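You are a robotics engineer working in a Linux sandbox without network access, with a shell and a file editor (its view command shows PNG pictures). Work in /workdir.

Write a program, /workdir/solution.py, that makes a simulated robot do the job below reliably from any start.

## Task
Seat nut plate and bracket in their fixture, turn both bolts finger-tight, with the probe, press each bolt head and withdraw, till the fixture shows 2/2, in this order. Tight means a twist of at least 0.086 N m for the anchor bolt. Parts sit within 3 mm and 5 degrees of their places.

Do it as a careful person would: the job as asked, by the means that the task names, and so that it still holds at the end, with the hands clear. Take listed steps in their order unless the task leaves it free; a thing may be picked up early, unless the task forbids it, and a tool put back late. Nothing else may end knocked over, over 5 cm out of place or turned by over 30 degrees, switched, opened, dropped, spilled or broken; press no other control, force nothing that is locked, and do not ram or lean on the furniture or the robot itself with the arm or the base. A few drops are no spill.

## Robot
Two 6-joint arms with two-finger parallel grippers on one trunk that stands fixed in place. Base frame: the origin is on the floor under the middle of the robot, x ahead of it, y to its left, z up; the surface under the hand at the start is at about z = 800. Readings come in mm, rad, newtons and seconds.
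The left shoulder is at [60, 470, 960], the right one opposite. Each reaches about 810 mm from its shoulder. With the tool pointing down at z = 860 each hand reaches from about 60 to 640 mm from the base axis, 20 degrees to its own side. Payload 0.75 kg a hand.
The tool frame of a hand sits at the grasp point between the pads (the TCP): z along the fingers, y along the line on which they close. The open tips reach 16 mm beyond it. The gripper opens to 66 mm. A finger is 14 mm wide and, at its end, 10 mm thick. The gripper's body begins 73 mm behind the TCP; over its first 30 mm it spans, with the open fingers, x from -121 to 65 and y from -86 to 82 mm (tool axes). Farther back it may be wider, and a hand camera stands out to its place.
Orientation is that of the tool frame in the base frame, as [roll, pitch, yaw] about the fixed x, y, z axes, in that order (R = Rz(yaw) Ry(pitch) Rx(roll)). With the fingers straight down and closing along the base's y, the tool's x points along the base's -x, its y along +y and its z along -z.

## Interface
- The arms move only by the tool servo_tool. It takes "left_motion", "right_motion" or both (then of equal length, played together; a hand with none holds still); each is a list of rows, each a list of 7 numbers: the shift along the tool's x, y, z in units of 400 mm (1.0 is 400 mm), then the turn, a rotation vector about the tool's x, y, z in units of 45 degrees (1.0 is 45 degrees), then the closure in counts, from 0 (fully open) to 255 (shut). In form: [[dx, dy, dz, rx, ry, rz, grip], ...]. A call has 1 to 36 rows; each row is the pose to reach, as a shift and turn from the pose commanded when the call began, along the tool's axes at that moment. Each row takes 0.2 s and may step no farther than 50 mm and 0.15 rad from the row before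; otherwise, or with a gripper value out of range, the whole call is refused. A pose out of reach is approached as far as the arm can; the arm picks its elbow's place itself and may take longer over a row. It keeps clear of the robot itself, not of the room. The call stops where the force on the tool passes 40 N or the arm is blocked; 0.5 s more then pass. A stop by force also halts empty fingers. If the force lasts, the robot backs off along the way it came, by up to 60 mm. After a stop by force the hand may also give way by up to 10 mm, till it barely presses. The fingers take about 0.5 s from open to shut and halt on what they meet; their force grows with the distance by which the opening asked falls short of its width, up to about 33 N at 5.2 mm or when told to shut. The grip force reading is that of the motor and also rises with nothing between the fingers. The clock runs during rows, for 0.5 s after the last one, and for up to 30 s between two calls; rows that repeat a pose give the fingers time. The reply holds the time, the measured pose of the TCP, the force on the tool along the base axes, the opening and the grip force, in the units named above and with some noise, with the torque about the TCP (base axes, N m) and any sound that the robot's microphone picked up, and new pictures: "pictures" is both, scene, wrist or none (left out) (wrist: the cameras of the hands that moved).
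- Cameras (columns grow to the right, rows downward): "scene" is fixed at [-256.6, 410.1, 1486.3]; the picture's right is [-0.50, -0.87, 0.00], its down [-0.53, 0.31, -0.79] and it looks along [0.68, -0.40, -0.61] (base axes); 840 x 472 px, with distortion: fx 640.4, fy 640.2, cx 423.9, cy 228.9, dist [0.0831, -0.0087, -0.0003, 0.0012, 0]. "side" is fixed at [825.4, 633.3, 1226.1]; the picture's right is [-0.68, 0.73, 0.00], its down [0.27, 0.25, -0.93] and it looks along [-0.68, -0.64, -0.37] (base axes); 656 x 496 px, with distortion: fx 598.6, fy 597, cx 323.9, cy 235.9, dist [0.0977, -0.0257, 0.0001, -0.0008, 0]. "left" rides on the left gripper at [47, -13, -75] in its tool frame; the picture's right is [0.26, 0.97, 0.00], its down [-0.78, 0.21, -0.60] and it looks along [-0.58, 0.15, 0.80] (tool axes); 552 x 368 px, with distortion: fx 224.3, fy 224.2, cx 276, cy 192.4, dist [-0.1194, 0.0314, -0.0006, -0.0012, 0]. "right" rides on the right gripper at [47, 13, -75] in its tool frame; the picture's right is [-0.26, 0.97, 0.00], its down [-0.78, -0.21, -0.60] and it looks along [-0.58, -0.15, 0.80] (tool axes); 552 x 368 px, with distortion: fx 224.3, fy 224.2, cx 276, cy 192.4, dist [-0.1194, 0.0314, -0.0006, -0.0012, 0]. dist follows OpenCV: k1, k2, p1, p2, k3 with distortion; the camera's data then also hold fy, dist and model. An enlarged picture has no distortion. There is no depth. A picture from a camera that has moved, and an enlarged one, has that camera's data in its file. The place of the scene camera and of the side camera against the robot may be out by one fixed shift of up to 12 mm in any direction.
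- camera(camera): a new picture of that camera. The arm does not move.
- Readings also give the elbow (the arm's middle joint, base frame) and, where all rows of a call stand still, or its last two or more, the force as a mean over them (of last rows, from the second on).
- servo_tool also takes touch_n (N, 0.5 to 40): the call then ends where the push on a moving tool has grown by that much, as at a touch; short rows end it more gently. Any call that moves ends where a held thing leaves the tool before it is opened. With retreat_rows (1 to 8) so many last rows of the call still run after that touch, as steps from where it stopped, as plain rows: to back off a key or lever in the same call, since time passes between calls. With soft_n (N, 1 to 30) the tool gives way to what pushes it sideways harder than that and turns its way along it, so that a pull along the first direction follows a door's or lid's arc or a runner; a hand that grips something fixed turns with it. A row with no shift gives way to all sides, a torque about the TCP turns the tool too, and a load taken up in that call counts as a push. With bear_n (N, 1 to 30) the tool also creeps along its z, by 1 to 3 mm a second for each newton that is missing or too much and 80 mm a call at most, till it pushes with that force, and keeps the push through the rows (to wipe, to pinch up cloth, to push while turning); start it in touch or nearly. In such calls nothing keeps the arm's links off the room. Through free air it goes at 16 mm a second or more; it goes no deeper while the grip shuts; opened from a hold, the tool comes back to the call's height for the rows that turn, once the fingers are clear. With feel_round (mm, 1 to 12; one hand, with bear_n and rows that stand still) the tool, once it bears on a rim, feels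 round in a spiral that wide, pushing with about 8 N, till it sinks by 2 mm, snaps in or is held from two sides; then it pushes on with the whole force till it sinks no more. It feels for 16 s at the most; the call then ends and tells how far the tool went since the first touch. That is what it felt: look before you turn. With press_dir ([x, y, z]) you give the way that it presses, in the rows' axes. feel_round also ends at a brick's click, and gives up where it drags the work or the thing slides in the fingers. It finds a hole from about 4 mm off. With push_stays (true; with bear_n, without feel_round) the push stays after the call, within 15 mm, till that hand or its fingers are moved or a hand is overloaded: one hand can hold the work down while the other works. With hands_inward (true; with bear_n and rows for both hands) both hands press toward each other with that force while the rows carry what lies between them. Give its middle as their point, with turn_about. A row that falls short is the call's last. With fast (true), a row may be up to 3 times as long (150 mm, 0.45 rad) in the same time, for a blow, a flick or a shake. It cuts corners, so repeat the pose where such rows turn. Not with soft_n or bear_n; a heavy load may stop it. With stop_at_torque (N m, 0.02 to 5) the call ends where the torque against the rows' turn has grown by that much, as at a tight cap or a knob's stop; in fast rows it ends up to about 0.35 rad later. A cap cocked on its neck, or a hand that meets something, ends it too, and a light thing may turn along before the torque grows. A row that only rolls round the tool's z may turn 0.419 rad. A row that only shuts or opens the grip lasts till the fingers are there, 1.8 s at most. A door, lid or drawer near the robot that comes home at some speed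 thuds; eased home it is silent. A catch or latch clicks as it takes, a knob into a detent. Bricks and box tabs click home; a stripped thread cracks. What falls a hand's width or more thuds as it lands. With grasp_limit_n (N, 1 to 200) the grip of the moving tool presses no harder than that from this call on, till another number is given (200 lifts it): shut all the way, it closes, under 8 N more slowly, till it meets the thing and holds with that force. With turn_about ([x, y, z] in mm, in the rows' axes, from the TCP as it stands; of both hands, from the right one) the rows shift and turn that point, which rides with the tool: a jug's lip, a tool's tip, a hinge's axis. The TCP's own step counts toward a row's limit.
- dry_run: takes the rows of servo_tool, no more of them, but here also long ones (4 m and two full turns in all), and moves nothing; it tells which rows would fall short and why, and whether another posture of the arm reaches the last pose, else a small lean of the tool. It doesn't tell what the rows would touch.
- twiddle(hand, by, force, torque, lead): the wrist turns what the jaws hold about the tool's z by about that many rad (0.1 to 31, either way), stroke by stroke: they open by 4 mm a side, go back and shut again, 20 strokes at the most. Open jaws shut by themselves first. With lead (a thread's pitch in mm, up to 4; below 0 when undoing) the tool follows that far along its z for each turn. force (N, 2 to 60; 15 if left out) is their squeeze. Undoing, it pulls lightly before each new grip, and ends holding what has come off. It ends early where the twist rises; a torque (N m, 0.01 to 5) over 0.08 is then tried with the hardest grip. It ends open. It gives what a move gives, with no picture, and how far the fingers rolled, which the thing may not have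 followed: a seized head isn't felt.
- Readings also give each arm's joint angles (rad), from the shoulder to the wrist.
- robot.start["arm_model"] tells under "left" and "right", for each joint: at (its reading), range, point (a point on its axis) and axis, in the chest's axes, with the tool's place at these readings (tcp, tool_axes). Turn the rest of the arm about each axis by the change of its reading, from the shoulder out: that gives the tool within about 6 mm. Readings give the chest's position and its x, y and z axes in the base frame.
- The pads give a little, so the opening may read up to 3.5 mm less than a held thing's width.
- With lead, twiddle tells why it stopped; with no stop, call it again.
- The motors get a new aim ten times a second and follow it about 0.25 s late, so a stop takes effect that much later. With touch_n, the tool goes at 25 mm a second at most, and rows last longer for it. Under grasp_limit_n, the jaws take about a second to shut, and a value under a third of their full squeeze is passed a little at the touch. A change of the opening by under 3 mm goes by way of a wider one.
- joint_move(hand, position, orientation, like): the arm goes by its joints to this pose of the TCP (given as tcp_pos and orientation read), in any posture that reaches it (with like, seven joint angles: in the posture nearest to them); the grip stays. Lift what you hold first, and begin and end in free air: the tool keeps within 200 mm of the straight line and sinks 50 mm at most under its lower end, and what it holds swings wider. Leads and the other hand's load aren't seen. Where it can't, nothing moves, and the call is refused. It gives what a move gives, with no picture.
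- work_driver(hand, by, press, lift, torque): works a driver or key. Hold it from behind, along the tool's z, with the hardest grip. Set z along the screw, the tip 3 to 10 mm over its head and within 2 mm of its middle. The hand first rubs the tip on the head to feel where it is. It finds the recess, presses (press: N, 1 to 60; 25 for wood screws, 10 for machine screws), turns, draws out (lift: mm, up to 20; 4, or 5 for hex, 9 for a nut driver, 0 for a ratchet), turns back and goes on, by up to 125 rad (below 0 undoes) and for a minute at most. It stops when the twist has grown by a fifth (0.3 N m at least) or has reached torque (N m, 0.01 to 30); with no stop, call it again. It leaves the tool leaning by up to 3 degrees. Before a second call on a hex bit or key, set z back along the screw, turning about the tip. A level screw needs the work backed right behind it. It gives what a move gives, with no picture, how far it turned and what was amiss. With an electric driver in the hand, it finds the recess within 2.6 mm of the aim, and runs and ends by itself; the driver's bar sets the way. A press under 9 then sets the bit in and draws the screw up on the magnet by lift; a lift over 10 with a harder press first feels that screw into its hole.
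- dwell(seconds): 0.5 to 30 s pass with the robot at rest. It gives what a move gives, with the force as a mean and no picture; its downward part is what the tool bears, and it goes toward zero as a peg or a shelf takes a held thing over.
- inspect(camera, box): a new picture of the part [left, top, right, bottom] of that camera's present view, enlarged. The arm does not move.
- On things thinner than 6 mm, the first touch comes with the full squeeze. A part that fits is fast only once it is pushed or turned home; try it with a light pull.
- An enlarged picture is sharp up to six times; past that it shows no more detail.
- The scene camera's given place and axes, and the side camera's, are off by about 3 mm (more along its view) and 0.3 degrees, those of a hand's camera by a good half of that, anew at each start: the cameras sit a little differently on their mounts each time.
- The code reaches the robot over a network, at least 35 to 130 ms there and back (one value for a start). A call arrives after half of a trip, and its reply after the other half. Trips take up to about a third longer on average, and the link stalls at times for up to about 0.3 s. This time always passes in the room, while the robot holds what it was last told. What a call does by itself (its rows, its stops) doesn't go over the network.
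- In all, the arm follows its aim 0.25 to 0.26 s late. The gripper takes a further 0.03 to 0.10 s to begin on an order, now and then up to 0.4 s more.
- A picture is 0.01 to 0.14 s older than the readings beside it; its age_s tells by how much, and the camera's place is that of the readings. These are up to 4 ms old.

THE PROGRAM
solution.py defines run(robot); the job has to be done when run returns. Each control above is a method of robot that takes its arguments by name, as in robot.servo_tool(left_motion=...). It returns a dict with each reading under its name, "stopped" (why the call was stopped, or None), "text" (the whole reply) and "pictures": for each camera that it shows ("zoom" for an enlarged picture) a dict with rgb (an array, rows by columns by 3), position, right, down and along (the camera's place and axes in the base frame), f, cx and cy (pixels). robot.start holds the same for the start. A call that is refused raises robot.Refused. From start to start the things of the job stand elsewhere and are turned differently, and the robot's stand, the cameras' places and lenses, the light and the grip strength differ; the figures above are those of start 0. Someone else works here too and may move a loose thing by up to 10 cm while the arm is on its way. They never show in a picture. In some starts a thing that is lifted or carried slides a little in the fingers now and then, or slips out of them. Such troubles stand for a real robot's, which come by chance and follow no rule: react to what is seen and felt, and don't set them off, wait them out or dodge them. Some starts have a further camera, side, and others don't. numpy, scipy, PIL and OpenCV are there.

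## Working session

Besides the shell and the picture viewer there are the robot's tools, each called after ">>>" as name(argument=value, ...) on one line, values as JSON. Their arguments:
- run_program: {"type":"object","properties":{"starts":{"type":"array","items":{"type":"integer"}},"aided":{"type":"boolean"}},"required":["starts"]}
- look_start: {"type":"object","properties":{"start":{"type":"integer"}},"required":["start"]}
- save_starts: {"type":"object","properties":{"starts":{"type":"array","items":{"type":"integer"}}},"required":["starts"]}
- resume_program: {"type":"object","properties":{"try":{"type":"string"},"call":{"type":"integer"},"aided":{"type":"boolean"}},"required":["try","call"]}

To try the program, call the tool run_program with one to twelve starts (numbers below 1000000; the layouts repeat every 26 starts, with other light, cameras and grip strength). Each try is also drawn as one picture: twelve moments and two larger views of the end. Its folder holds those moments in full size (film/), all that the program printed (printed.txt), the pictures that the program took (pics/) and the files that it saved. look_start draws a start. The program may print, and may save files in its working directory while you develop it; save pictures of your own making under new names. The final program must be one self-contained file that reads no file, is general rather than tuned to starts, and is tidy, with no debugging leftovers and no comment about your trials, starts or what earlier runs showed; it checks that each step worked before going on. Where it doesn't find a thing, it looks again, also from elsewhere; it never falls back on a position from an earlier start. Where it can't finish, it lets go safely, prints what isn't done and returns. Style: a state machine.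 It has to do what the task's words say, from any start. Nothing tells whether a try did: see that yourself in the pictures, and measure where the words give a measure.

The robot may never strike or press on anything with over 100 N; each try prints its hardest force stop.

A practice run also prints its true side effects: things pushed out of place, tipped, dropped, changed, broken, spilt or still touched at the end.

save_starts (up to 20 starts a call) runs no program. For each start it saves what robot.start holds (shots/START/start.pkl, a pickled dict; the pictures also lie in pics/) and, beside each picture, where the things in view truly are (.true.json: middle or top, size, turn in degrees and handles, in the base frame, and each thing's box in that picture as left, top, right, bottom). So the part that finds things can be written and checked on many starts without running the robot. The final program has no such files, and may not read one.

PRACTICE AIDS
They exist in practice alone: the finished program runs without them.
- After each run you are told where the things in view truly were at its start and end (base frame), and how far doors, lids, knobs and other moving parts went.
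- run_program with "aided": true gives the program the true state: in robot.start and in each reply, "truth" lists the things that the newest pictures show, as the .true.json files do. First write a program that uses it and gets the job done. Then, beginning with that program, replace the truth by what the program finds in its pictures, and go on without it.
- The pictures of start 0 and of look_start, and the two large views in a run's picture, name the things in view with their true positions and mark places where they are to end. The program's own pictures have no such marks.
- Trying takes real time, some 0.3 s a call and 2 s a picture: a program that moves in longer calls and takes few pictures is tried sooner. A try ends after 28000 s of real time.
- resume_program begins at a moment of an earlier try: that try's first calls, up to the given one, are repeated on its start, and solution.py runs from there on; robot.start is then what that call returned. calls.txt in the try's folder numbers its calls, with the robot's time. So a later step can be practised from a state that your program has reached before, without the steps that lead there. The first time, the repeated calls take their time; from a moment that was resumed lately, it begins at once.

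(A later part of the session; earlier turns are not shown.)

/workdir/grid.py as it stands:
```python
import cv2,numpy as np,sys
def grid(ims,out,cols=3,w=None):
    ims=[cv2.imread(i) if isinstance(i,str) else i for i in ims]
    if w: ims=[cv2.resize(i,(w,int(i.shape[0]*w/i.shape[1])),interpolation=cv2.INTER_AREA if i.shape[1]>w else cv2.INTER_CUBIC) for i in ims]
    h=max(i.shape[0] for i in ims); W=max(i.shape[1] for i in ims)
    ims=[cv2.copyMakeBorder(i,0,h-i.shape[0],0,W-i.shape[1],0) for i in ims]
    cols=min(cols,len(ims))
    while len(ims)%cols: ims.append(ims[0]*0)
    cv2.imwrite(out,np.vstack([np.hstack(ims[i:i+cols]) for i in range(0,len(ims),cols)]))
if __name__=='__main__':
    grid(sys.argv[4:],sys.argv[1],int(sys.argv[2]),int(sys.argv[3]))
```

View /workdir/v/a.jpg

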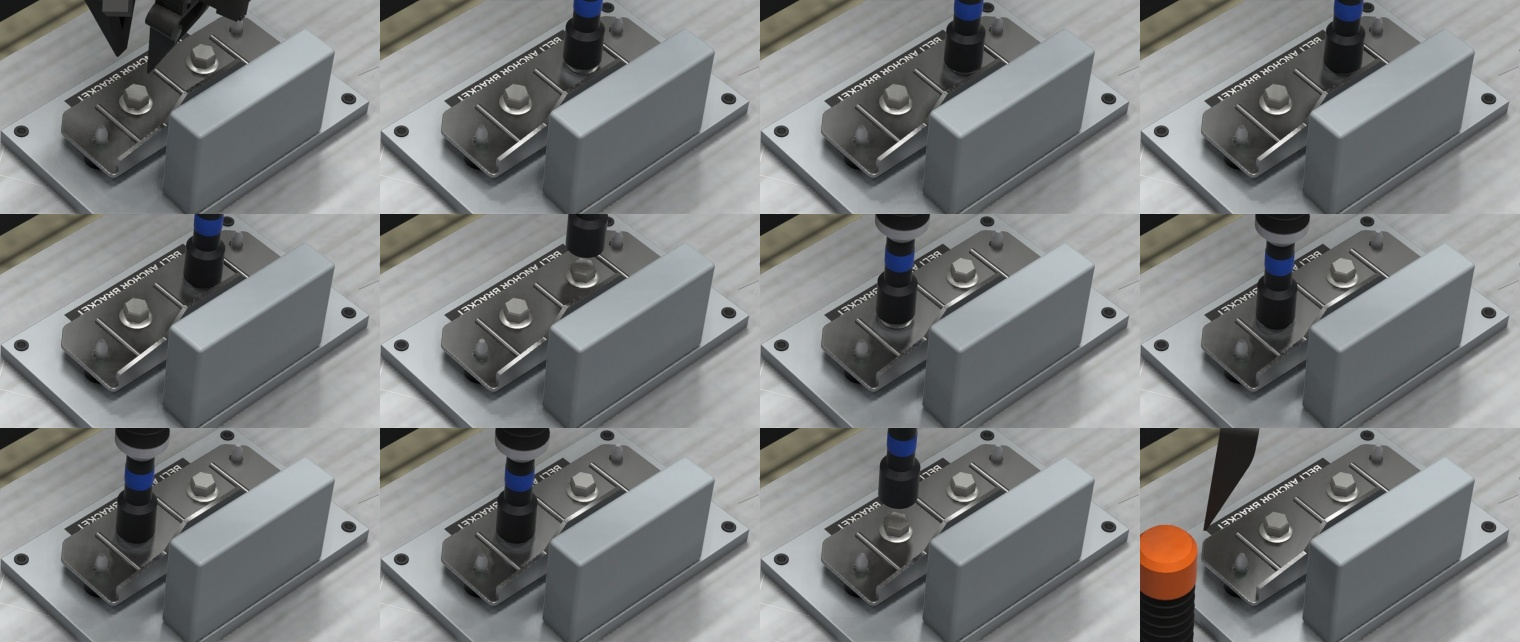

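```bash
cd /workdir; ls runs/030_start10/film | head -30; grep -E "stroke|LOCATE|located" runs/030_start10/log.txt | cut -c1-200; for s in 18 1; do echo == $s; grep -E "STATE|SETBACK|PRESS|STOP|TEXT|LEG|SITS|Error" runs/030_start$s/log.txt | cut -c1-160; tail -42 runs/030_start$s/log.txt | head -32| cut -c1-200; done
```

```text
00_0s.png
01_34s.png
02_63s.png
03_94s.png
04_122s.png
05_155s.png
06_208s.png
07_264s.png
08_331s.png
09_410s.png
10_536s.png
11_649s.png
LOCATE nut plate {'centre': [340.0, 241.0, 819.0], 'yaw': -89.0, 'tilt': 0} [342.12 239.35 818.72]
   located [True, True, True, True] [342.2  239.49 817.92] 2.8643560507049255
LOCATE bracket {'centre': [438.0, 506.0, 819.0], 'yaw': -84.0, 'tilt': 0} [425.13 516.97 853.01]
   located [True, True] [441.54 505.29 818.9 ] 0.1747227171260515
LOCATE bracket {'centre': [351.0, 241.0, 847.0], 'yaw': -90.0, 'tilt': 13} [349.81 239.76 842.5 ]
   located [True, True, True, False] [351.64 239.16 844.24] 0.8119625884786709
LOCATE first bolt {'centre': [340.0, 270.0, 836.0], 'yaw': 82.0, 'tilt': 0} [342.65 270.13 837.38]
   located [True, True, True, True] [343.14 269.77 835.1 ] 2.4076403824302903
stroke 0 5.154737490850618 [342.8  269.66 821.05] {'centre': [339.0, 270.0, 835.0], 'yaw': 147.0, 'tilt': 0}
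stroke 1 5.188400935081989 [342.82 269.15 820.54] {'centre': [339.0, 271.0, 834.0], 'yaw': -149.0, 'tilt': 0}
stroke 2 5.186327055757639 [342.82 269.15 819.3 ] {'centre': [340.0, 270.0, 832.0], 'yaw': -85.0, 'tilt': 0}
stroke 3 5.193806888731811 [342.82 269.15 818.06] {'centre': [339.0, 270.0, 831.0], 'yaw': -19.0, 'tilt': 0}
stroke 4 5.203072523473101 [343.07 268.56 816.88] {'centre': [340.0, 270.0, 830.0], 'yaw': 58.0, 'tilt': 0}
stroke 5 5.195782141581219 [343.07 268.56 815.64] {'centre': [339.0, 270.0, 829.0], 'yaw': 119.0, 'tilt': 0}
stroke 6 5.190573792488848 [343.07 268.56 814.4 ] {'centre': [339.0, 269.0, 827.0], 'yaw': 178.0, 'tilt': 0}
stroke 7 1.9883493746624026 [343.03 268.23 814.04] {'centre': [340.0, 269.0, 827.0], 'yaw': 63.0, 'tilt': 0}
stroke 8 2.0977248968982396 [343.62 268.2  813.71] {'centre': [340.0, 270.0, 827.0], 'yaw': 62.0, 'tilt': 0}
LOCATE second bolt {'centre': [340.0, 210.0, 836.0], 'yaw': -36.0, 'tilt': 0} [341.02 208.92 838.03]
   located [True, True, True, True] [342.07 208.8  835.26] 2.743927609586562
stroke 0 5.195577251555246 [341.79 208.53 821.29] {'centre': [340.0, 210.0, 835.0], 'yaw': 28.0, 'tilt': 0}
stroke 1 5.1930370451845524 [342.17 208.56 820.21] {'centre': [340.0, 210.0, 834.0], 'yaw': 110.0, 'tilt': 0}
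stroke 2 5.178838915677192 [342.17 208.56 818.97] {'centre': [340.0, 210.0, 832.0], 'yaw': 170.0, 'tilt': 0}
stroke 3 5.181646672602964 [342.17 208.56 817.74] {'centre': [340.0, 210.0, 831.0], 'yaw': -130.0, 'tilt': 0}
stroke 4 5.182009563671407 [342.49 208.54 817.46] {'centre': [340.0, 210.0, 830.0], 'yaw': -70.0, 'tilt': 0}
stroke 5 5.186179183099549 [342.49 208.54 816.22] {'centre': [340.0, 210.0, 829.0], 'yaw': -10.0, 'tilt': 0}
stroke 6 5.178357821356467 [342.49 208.54 814.98] {'centre': [340.0, 210.0, 827.0], 'yaw': 50.0, 'tilt': 0}
stroke 7 1.818592692247937 [342.86 208.47 814.11] {'centre': [340.0, 210.0, 827.0], 'yaw': -57.0, 'tilt': 0}
stroke 8 0.08842040554069142 [342.75 208.36 814.32] {'centre': [340.0, 210.0, 827.0], 'yaw': -56.0, 'tilt': 0}
== 18
STATE seat_plate
SITS nut plate 200.0274697166864
LEG nut plate left cost 0.3  w 23.8 hold [   0.      0.     19.7   127.28 -127.28    0.  ] 0.1s
SITS nut plate 2.716968419087276
STATE seat_bracket
SITS bracket 470.95716602603846
LEG bracket left cost 3.6  w 3 hold [ 29.5    0.    38.2  127.28 127.28   0.  ] 1.3s
LEG bracket left cost 3.5  w 3 hold [ 29.5    0.    38.2  127.27 127.27  -0.02] 1.0s
SITS bracket 1.3809349260886643
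STATE start_bolt
SITS first bolt 121.93498943060315
LEG first bolt left cost 0.2  w 16 hold [  0.     0.    35.9   90.   155.88   0.  ] 0.4s
SITS first bolt 2.6391364950579455
STATE tighten_bolt
    180 servo_tool TEXT ['stopped in row 11 (left hand): the torque grew by the amount asked; the commanded pose is now the measured one']
STOP the left arm stopped in row 11 (left hand): the torque grew by the amount asked; the commanded pose is now the measured one
    190 servo_tool TEXT ['stopped in row 6 (left hand): the torque grew by the amount asked; the commanded pose is now the measured one']
STOP the left arm stopped in row 6 (left hand): the torque grew by the amount asked; the commanded pose is now the measured one
STATE start_bolt
SITS second bolt 264.0852629868246
LEG second bolt right cost 0.3  w 16 hold [   1.53   -0.88   35.78 -171.48   45.95   11.99] 0.2s
SITS second bolt 4.012792418123974
LEG second bolt left cost 0.5  w 16 hold [   0.     -0.64   35.88 -125.81  125.81    3.17] 0.8s
SETBACK the second bolt is not where it was
STATE start_bolt
    if x['tilt']>3: raise RuntimeError('tilted')
RuntimeError: tilted
    216 fit fixL sup 0.86 seen 0.37 [-0.13 -0.03  0.16  0.03 -0.04 -0.01] sd [0.47 0.49 0.71 0.26 0.27 0.26]
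    216 fit bracket sup 0.56 seen 0.46 [ 0.68  0.33 -0.37 -0.09  0.15  0.12] sd [0.43 0.45 0.66 0.29 0.34 0.26]
    216 fit bolt sup 0.68 seen 0.58 [-0.08 -0.16 -0.3  -0.66  0.38  0.28] sd [0.8  1.18 1.53 2.78 1.9  1.51]
    219 settle 2 [-0.28 -0.31 -2.99 -0.11  0.16  0.03] -> [-0.23  0.16 -0.6  -0.21  0.22  0.05] z 866.2 F [11.2 20.7 -2.1]
    223 fit fixL sup 0.86 seen 0.35 [-0.02 -0.19  0.31  0.   -0.05  0.01] sd [0.48 0.55 0.67 0.26 0.26 0.24]
    223 fit bracket sup 0.55 seen 0.45 [ 0.79  0.26 -0.3  -0.13  0.18  0.28] sd [0.41 0.44 0.6  0.27 0.33 0.25]
    223 fit bolt sup 0.62 seen 0.52 [-0.85 -1.91 -0.12 -4.96  3.38 -0.32] sd [0.8  1.2  1.5  2.79 1.91 1.56]
    224 gap asked 23.5 got 24.0
LOCATE second bolt {'centre': [344.0, 14.0, 835.0], 'yaw': 176.0, 'tilt': 42} [344.5   11.1  837.26]
    228 fit fixL sup 0.76 seen 0.66 [-3.16 -0.55 -1.67 -0.36  0.4  -0.09] sd [1.29 1.08 1.25 0.31 0.32 0.27]
    228 fit bolt sup 0.37 seen 1.00 [ 0.66 -0.28 -1.2   0.18 -1.3   1.93] sd [2.25 2.11 2.24 3.01 3.01 3.02]
    230 fit fixL sup 0.75 seen 0.46 [ 0.6   0.7   1.16 -0.02 -0.18 -0.08] sd [1.54 1.01 1.1  0.31 0.33 0.33]
    230 fit bolt sup 0.38 seen 0.89 [-5.76  0.54 -1.44 -4.75  0.47  4.02] sd [2.34 2.12 2.09 3.01 3.01 3.02]
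   located [True, False, True, False] [344.5   11.1  837.26] 5.129271202645398
SITS second bolt 4.012792418123974
LEG second bolt left cost 0.5  w 16 hold [   0.     -0.64   35.88 -125.81  125.81    3.17] 0.8s
    231 gap asked 32.0 got 32.0
    234 fit bolt sup 0.35 seen 1.00 [-2.05  1.2  -1.24 -3.94 -1.86 -2.13] sd [3.2  3.24 2.47 3.02 3.02 3.63]
    235 fit bolt sup 0.31 seen 1.00 [-1.84  0.7   2.78 -4.82 -4.28  1.39] sd [5.94 5.96 2.52 3.18 3.18 7.01]
SETBACK the second bolt is not where it was
    236 gap asked 36.0 got 36.0
    238 gap asked 28.0 got 27.7
STATE start_bolt
LOCATE second bolt {'centre': [344.0, 14.0, 835.0], 'yaw': 176.0, 'tilt': 42} [344.5   11.1  837.26]
Traceback (most recent call last):
  File "solution.py", line 1643, in run
    try: test(SPY)
         ~~~~^^^^^
  File "solution.py", line 1710, in test
    try: state=state()
               ~~~~~^^
  File "solution.py", line 1543, in start_bolt
== 1
STATE seat_plate
SITS nut plate 185.87783175444127
LEG nut plate left cost 1.5  w 23.8 hold [   0.     -1.56   19.59 -123.13  123.13    8.61] 0.2s
SITS nut plate 1.6700967529691144
STATE seat_bracket
SITS bracket 423.21939424927257
LEG bracket left cost 8.1  w 3 hold [  29.5     3.36   39.73  118.71 -118.71   16.68] 3.0s
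SITS bracket 1.4977906988187384
STATE start_bolt
SITS second bolt 98.89549038564878
LEG second bolt left cost 0.4  w 16 hold [   1.77   -0.     35.78 -179.56    0.     12.56] 0.5s
SITS second bolt 1.451558419247232
STATE tighten_bolt
    173 servo_tool TEXT ['stopped in row 9 (left hand): the torque grew by the amount asked; the commanded pose is now the measured one']
STOP the left arm stopped in row 9 (left hand): the torque grew by the amount asked; the commanded pose is now the measured one
    184 servo_tool TEXT ['stopped in row 4 (left hand): the torque grew by the amount asked; the commanded pose is now the measured one']
STOP the left arm stopped in row 4 (left hand): the torque grew by the amount asked; the commanded pose is now the measured one
STATE start_bolt
SITS first bolt 130.86312250463936
LEG first bolt right cost 4.6  w 16 hold [  2.89   5.    36.47 143.14  82.64 -30.43] 0.5s
SITS first bolt 6.689104233694227
LEG first bolt right cost 0.9  w 16 hold [  1.01   1.75  35.74 151.57  87.51 -12.11] 0.4s
SETBACK the first bolt is not where it was
STATE start_bolt
    if x['tilt']>3: raise RuntimeError('tilted')
RuntimeError: tilted
    207 fit bracket sup 0.68 seen 0.57 [-0.05 -0.03 -0.07  0.06  0.06 -0.13] sd [0.66 0.5  0.49 0.28 0.32 0.26]
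    207 fit bolt sup 0.66 seen 0.74 [-0.31 -0.2   0.15 -0.35 -0.12  0.37] sd [1.12 1.03 1.34 2.31 2.32 1.4 ]
    209 settle 1 [ 0.03 -0.19 -1.96 -0.   -0.06  0.09] -> [ 0.15 -0.18 -1.56 -0.03 -0.05  0.07] z 867.1 F [1.9 3.6 5.4]
    217 fit fixL sup 0.71 seen 0.43 [-0.36  0.04  0.24  0.    0.09  0.14] sd [0.67 0.56 0.54 0.26 0.26 0.24]
    217 fit bracket sup 0.65 seen 0.48 [-0.07 -0.08 -0.01  0.03 -0.03 -0.1 ] sd [0.61 0.47 0.46 0.26 0.3  0.24]
    217 fit bolt sup 0.37 seen 0.40 [ 1.34  1.5   1.52 -2.77  1.39  0.49] sd [1.12 1.03 1.34 2.31 2.31 1.41]
    218 fit bolt sup 0.46 seen 0.46 [  0.27   1.3   -0.52  -9.05   4.7  -15.85] sd [4.15 4.13 4.22 8.33 8.33 8.12]
    219 gap asked 23.6 got 23.6
LOCATE first bolt {'centre': [397.0, -33.0, 837.0], 'yaw': 49.0, 'tilt': 69} [391.98 -38.63 833.99]
    223 fit fixL sup 0.80 seen 0.71 [-0.55 -0.67 -1.12 -0.22  0.15  0.  ] sd [1.66 1.37 1.32 0.33 0.33 0.29]
    223 fit bolt sup 0.43 seen 0.93 [ 2.8  -0.8   2.49 -3.21 -3.68  1.2 ] sd [2.25 2.12 2.26 3.01 3.01 3.02]
    225 fit fixL sup 0.75 seen 0.53 [ 1.27  1.    0.67  0.14 -0.13 -0.22] sd [1.42 1.09 1.06 0.3  0.31 0.31]
    225 fit bolt sup 0.41 seen 0.88 [ 1.5  -0.29  1.56 -0.99 -2.36  0.42] sd [2.34 2.13 2.08 3.01 3.01 3.02]
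   located [True, False, True, False] [391.98 -38.63 833.99] 10.004756149706388
SITS first bolt 6.689104233694227
LEG first bolt right cost 0.9  w 16 hold [  1.01   1.75  35.74 151.57  87.51 -12.11] 0.4s
    226 gap asked 32.0 got 31.7
    228 fit bolt sup 0.38 seen 0.92 [ 0.22 -0.88 -4.88 -1.8   5.08 -6.42] sd [3.17 3.07 2.3  3.02 3.02 3.62]
    229 fit bolt sup 0.39 seen 0.92 [  0.71  -0.34  -5.08  -0.98   4.46 -13.34] sd [5.92 5.87 2.36 3.18 3.18 7.01]
SETBACK the first bolt is not where it was
    230 gap asked 26.7 got 26.9
    231 gap asked 35.7 got 35.7
STATE start_bolt
LOCATE first bolt {'centre': [397.0, -33.0, 837.0], 'yaw': 49.0, 'tilt': 69} [391.98 -38.63 833.99]
Traceback (most recent call last):
  File "solution.py", line 1643, in run
    try: test(SPY)
         ~~~~^^^^^
  File "solution.py", line 1710, in test
    try: state=state()
               ~~~~~^^
  File "solution.py", line 1543, in start_bolt
```

```bash
cd /workdir; ls runs/030_start18/f2[012]*bolt* runs/030_start1/f2[01]*bolt*; python grid.py v/a.jpg 3 520 runs/030_start18/f213_bolt.jpg runs/030_start18/f216_bolt.jpg runs/030_start18/f223_bolt.jpg runs/030_start1/f207_bolt.jpg runs/030_start1/f217_bolt.jpg runs/030_start1/f223_bolt.jpg; grep -A12 "^LOCATE bracket" runs/030_start10/log.txt | tail -14 | cut -c1-150
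```

```text
runs/030_start1/f202_bolt.jpg
runs/030_start1/f205_bolt.jpg
runs/030_start1/f207_bolt.jpg
runs/030_start1/f217_bolt.jpg
runs/030_start1/f218_bolt.jpg
runs/030_start18/f204_bolt.jpg
runs/030_start18/f211_bolt.jpg
runs/030_start18/f214_bolt.jpg
runs/030_start18/f216_bolt.jpg
runs/030_start18/f223_bolt.jpg
runs/030_start18/f228_bolt.jpg
--
LOCATE bracket {'centre': [351.0, 241.0, 847.0], 'yaw': -90.0, 'tilt': 13} [349.81 239.76 842.5 ]
    109 fit fix sup 0.71 seen 0.60 [-0.29 -0.22 -1.77 -0.07  0.24  0.08] sd [1.26 1.14 1.03 0.3  0.29 0.3 ]
    109 fit bracket sup 0.57 seen 0.98 [ 1.51 -1.13  1.94 -1.15  1.31  0.05] sd [2.26 2.2  2.23 3.01 3.01 3.02]
    111 fit fix sup 0.73 seen 0.44 [ 1.   -0.13 -0.61 -0.05  0.17  0.18] sd [1.2  0.99 0.91 0.28 0.27 0.28]
    111 fit bracket sup 0.45 seen 0.96 [ 2.74 -0.21 -1.6  -0.2   0.32  0.04] sd [1.03 0.49 1.07 0.6  0.71 0.32]
   located [True, True, True, False] [351.64 239.16 844.24] 0.8119625884786709
SITS bracket 2.713075695865795
STATE start_bolt
SITS first bolt 128.52060895968165
LEG first bolt left cost 0.6  w 16 hold [ -1.77   0.    35.78 179.56  -0.    12.56] 0.4s
    112 gap asked 32.0 got 32.2
    114 fit bolt sup 0.72 seen 1.00 [ 3.05 -1.26  0.15 -0.05  0.13  5.94] sd [ 3.11  3.11  1.25  0.36  0.36 20.1 ]
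    116 fit bolt sup 0.72 seen 1.00 [-0.13 -0.    0.19 -0.05  0.09  0.45] sd [0.59 0.43 0.96 0.33 0.34 1.2 ][ WARN:0@0.015] global loadsave.cpp:275 findDecoder imread_('runs/030_start18/f213_bolt.jpg'): can't open/read file: check file path/integrity
Traceback (most recent call last):
  File "/workdir/grid.py", line 11, in <module>
    grid(sys.argv[4:],sys.argv[1],int(sys.argv[2]),int(sys.argv[3]))
    ~~~~^^^^^^^^^^^^^^^^^^^^^^^^^^^^^^^^^^^^^^^^^^^^^^^^^^^^^^^^^^^^
  File "/workdir/grid.py", line 4, in grid
    if w: ims=[cv2.resize(i,(w,int(i.shape[0]*w/i.shape[1])),interpolation=cv2.INTER_AREA if i.shape[1]>w else cv2.INTER_CUBIC) for i in ims]
                                   ^^^^^^^
AttributeError: 'NoneType' object has no attribute 'shape'
```

View /workdir/v/a.jpg

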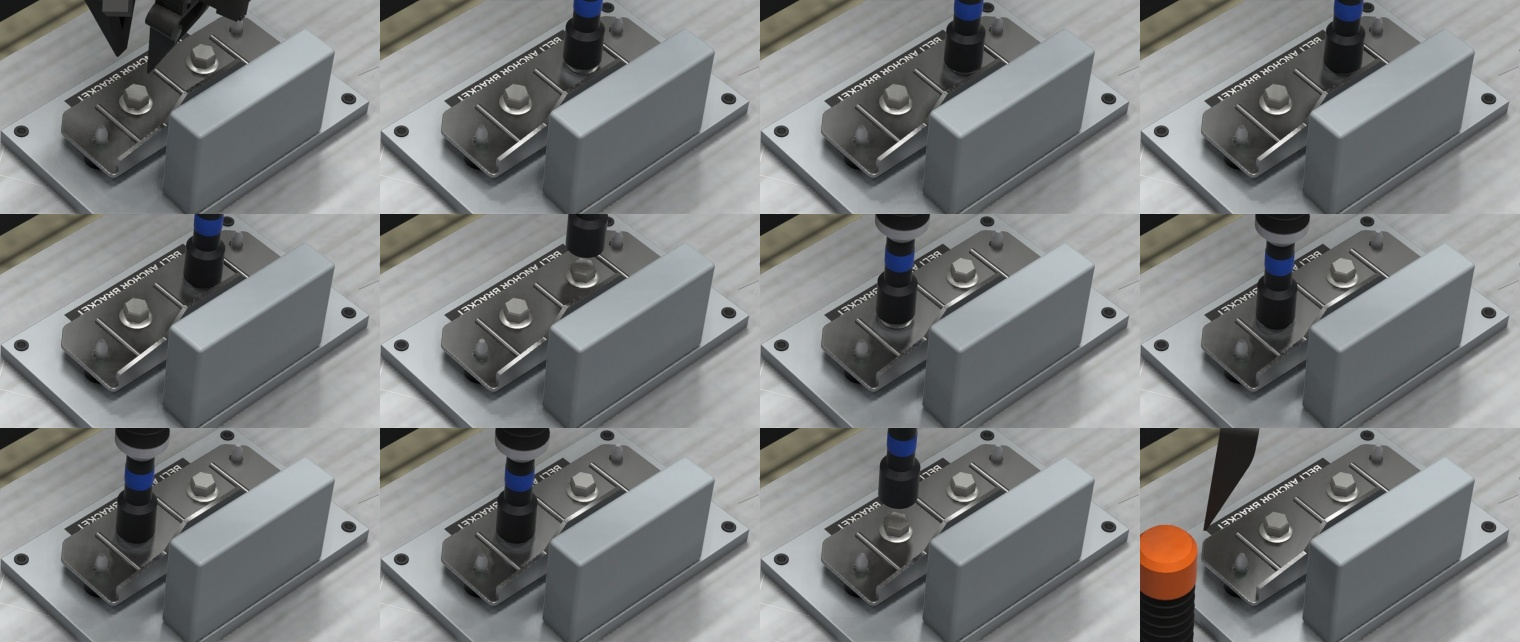

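```bash
cd /workdir; python grid.py v/a.jpg 3 520 runs/030_start18/f216_bolt.jpg runs/030_start18/f223_bolt.jpg runs/030_start18/f228_bolt.jpg runs/030_start1/f207_bolt.jpg runs/030_start1/f217_bolt.jpg runs/030_start10/f111_bracket.jpg; python -c "
import cv2; print(cv2.imread('runs/030_start18/f216_bolt.jpg').shape)"
```

```text
(372, 552, 3)
```

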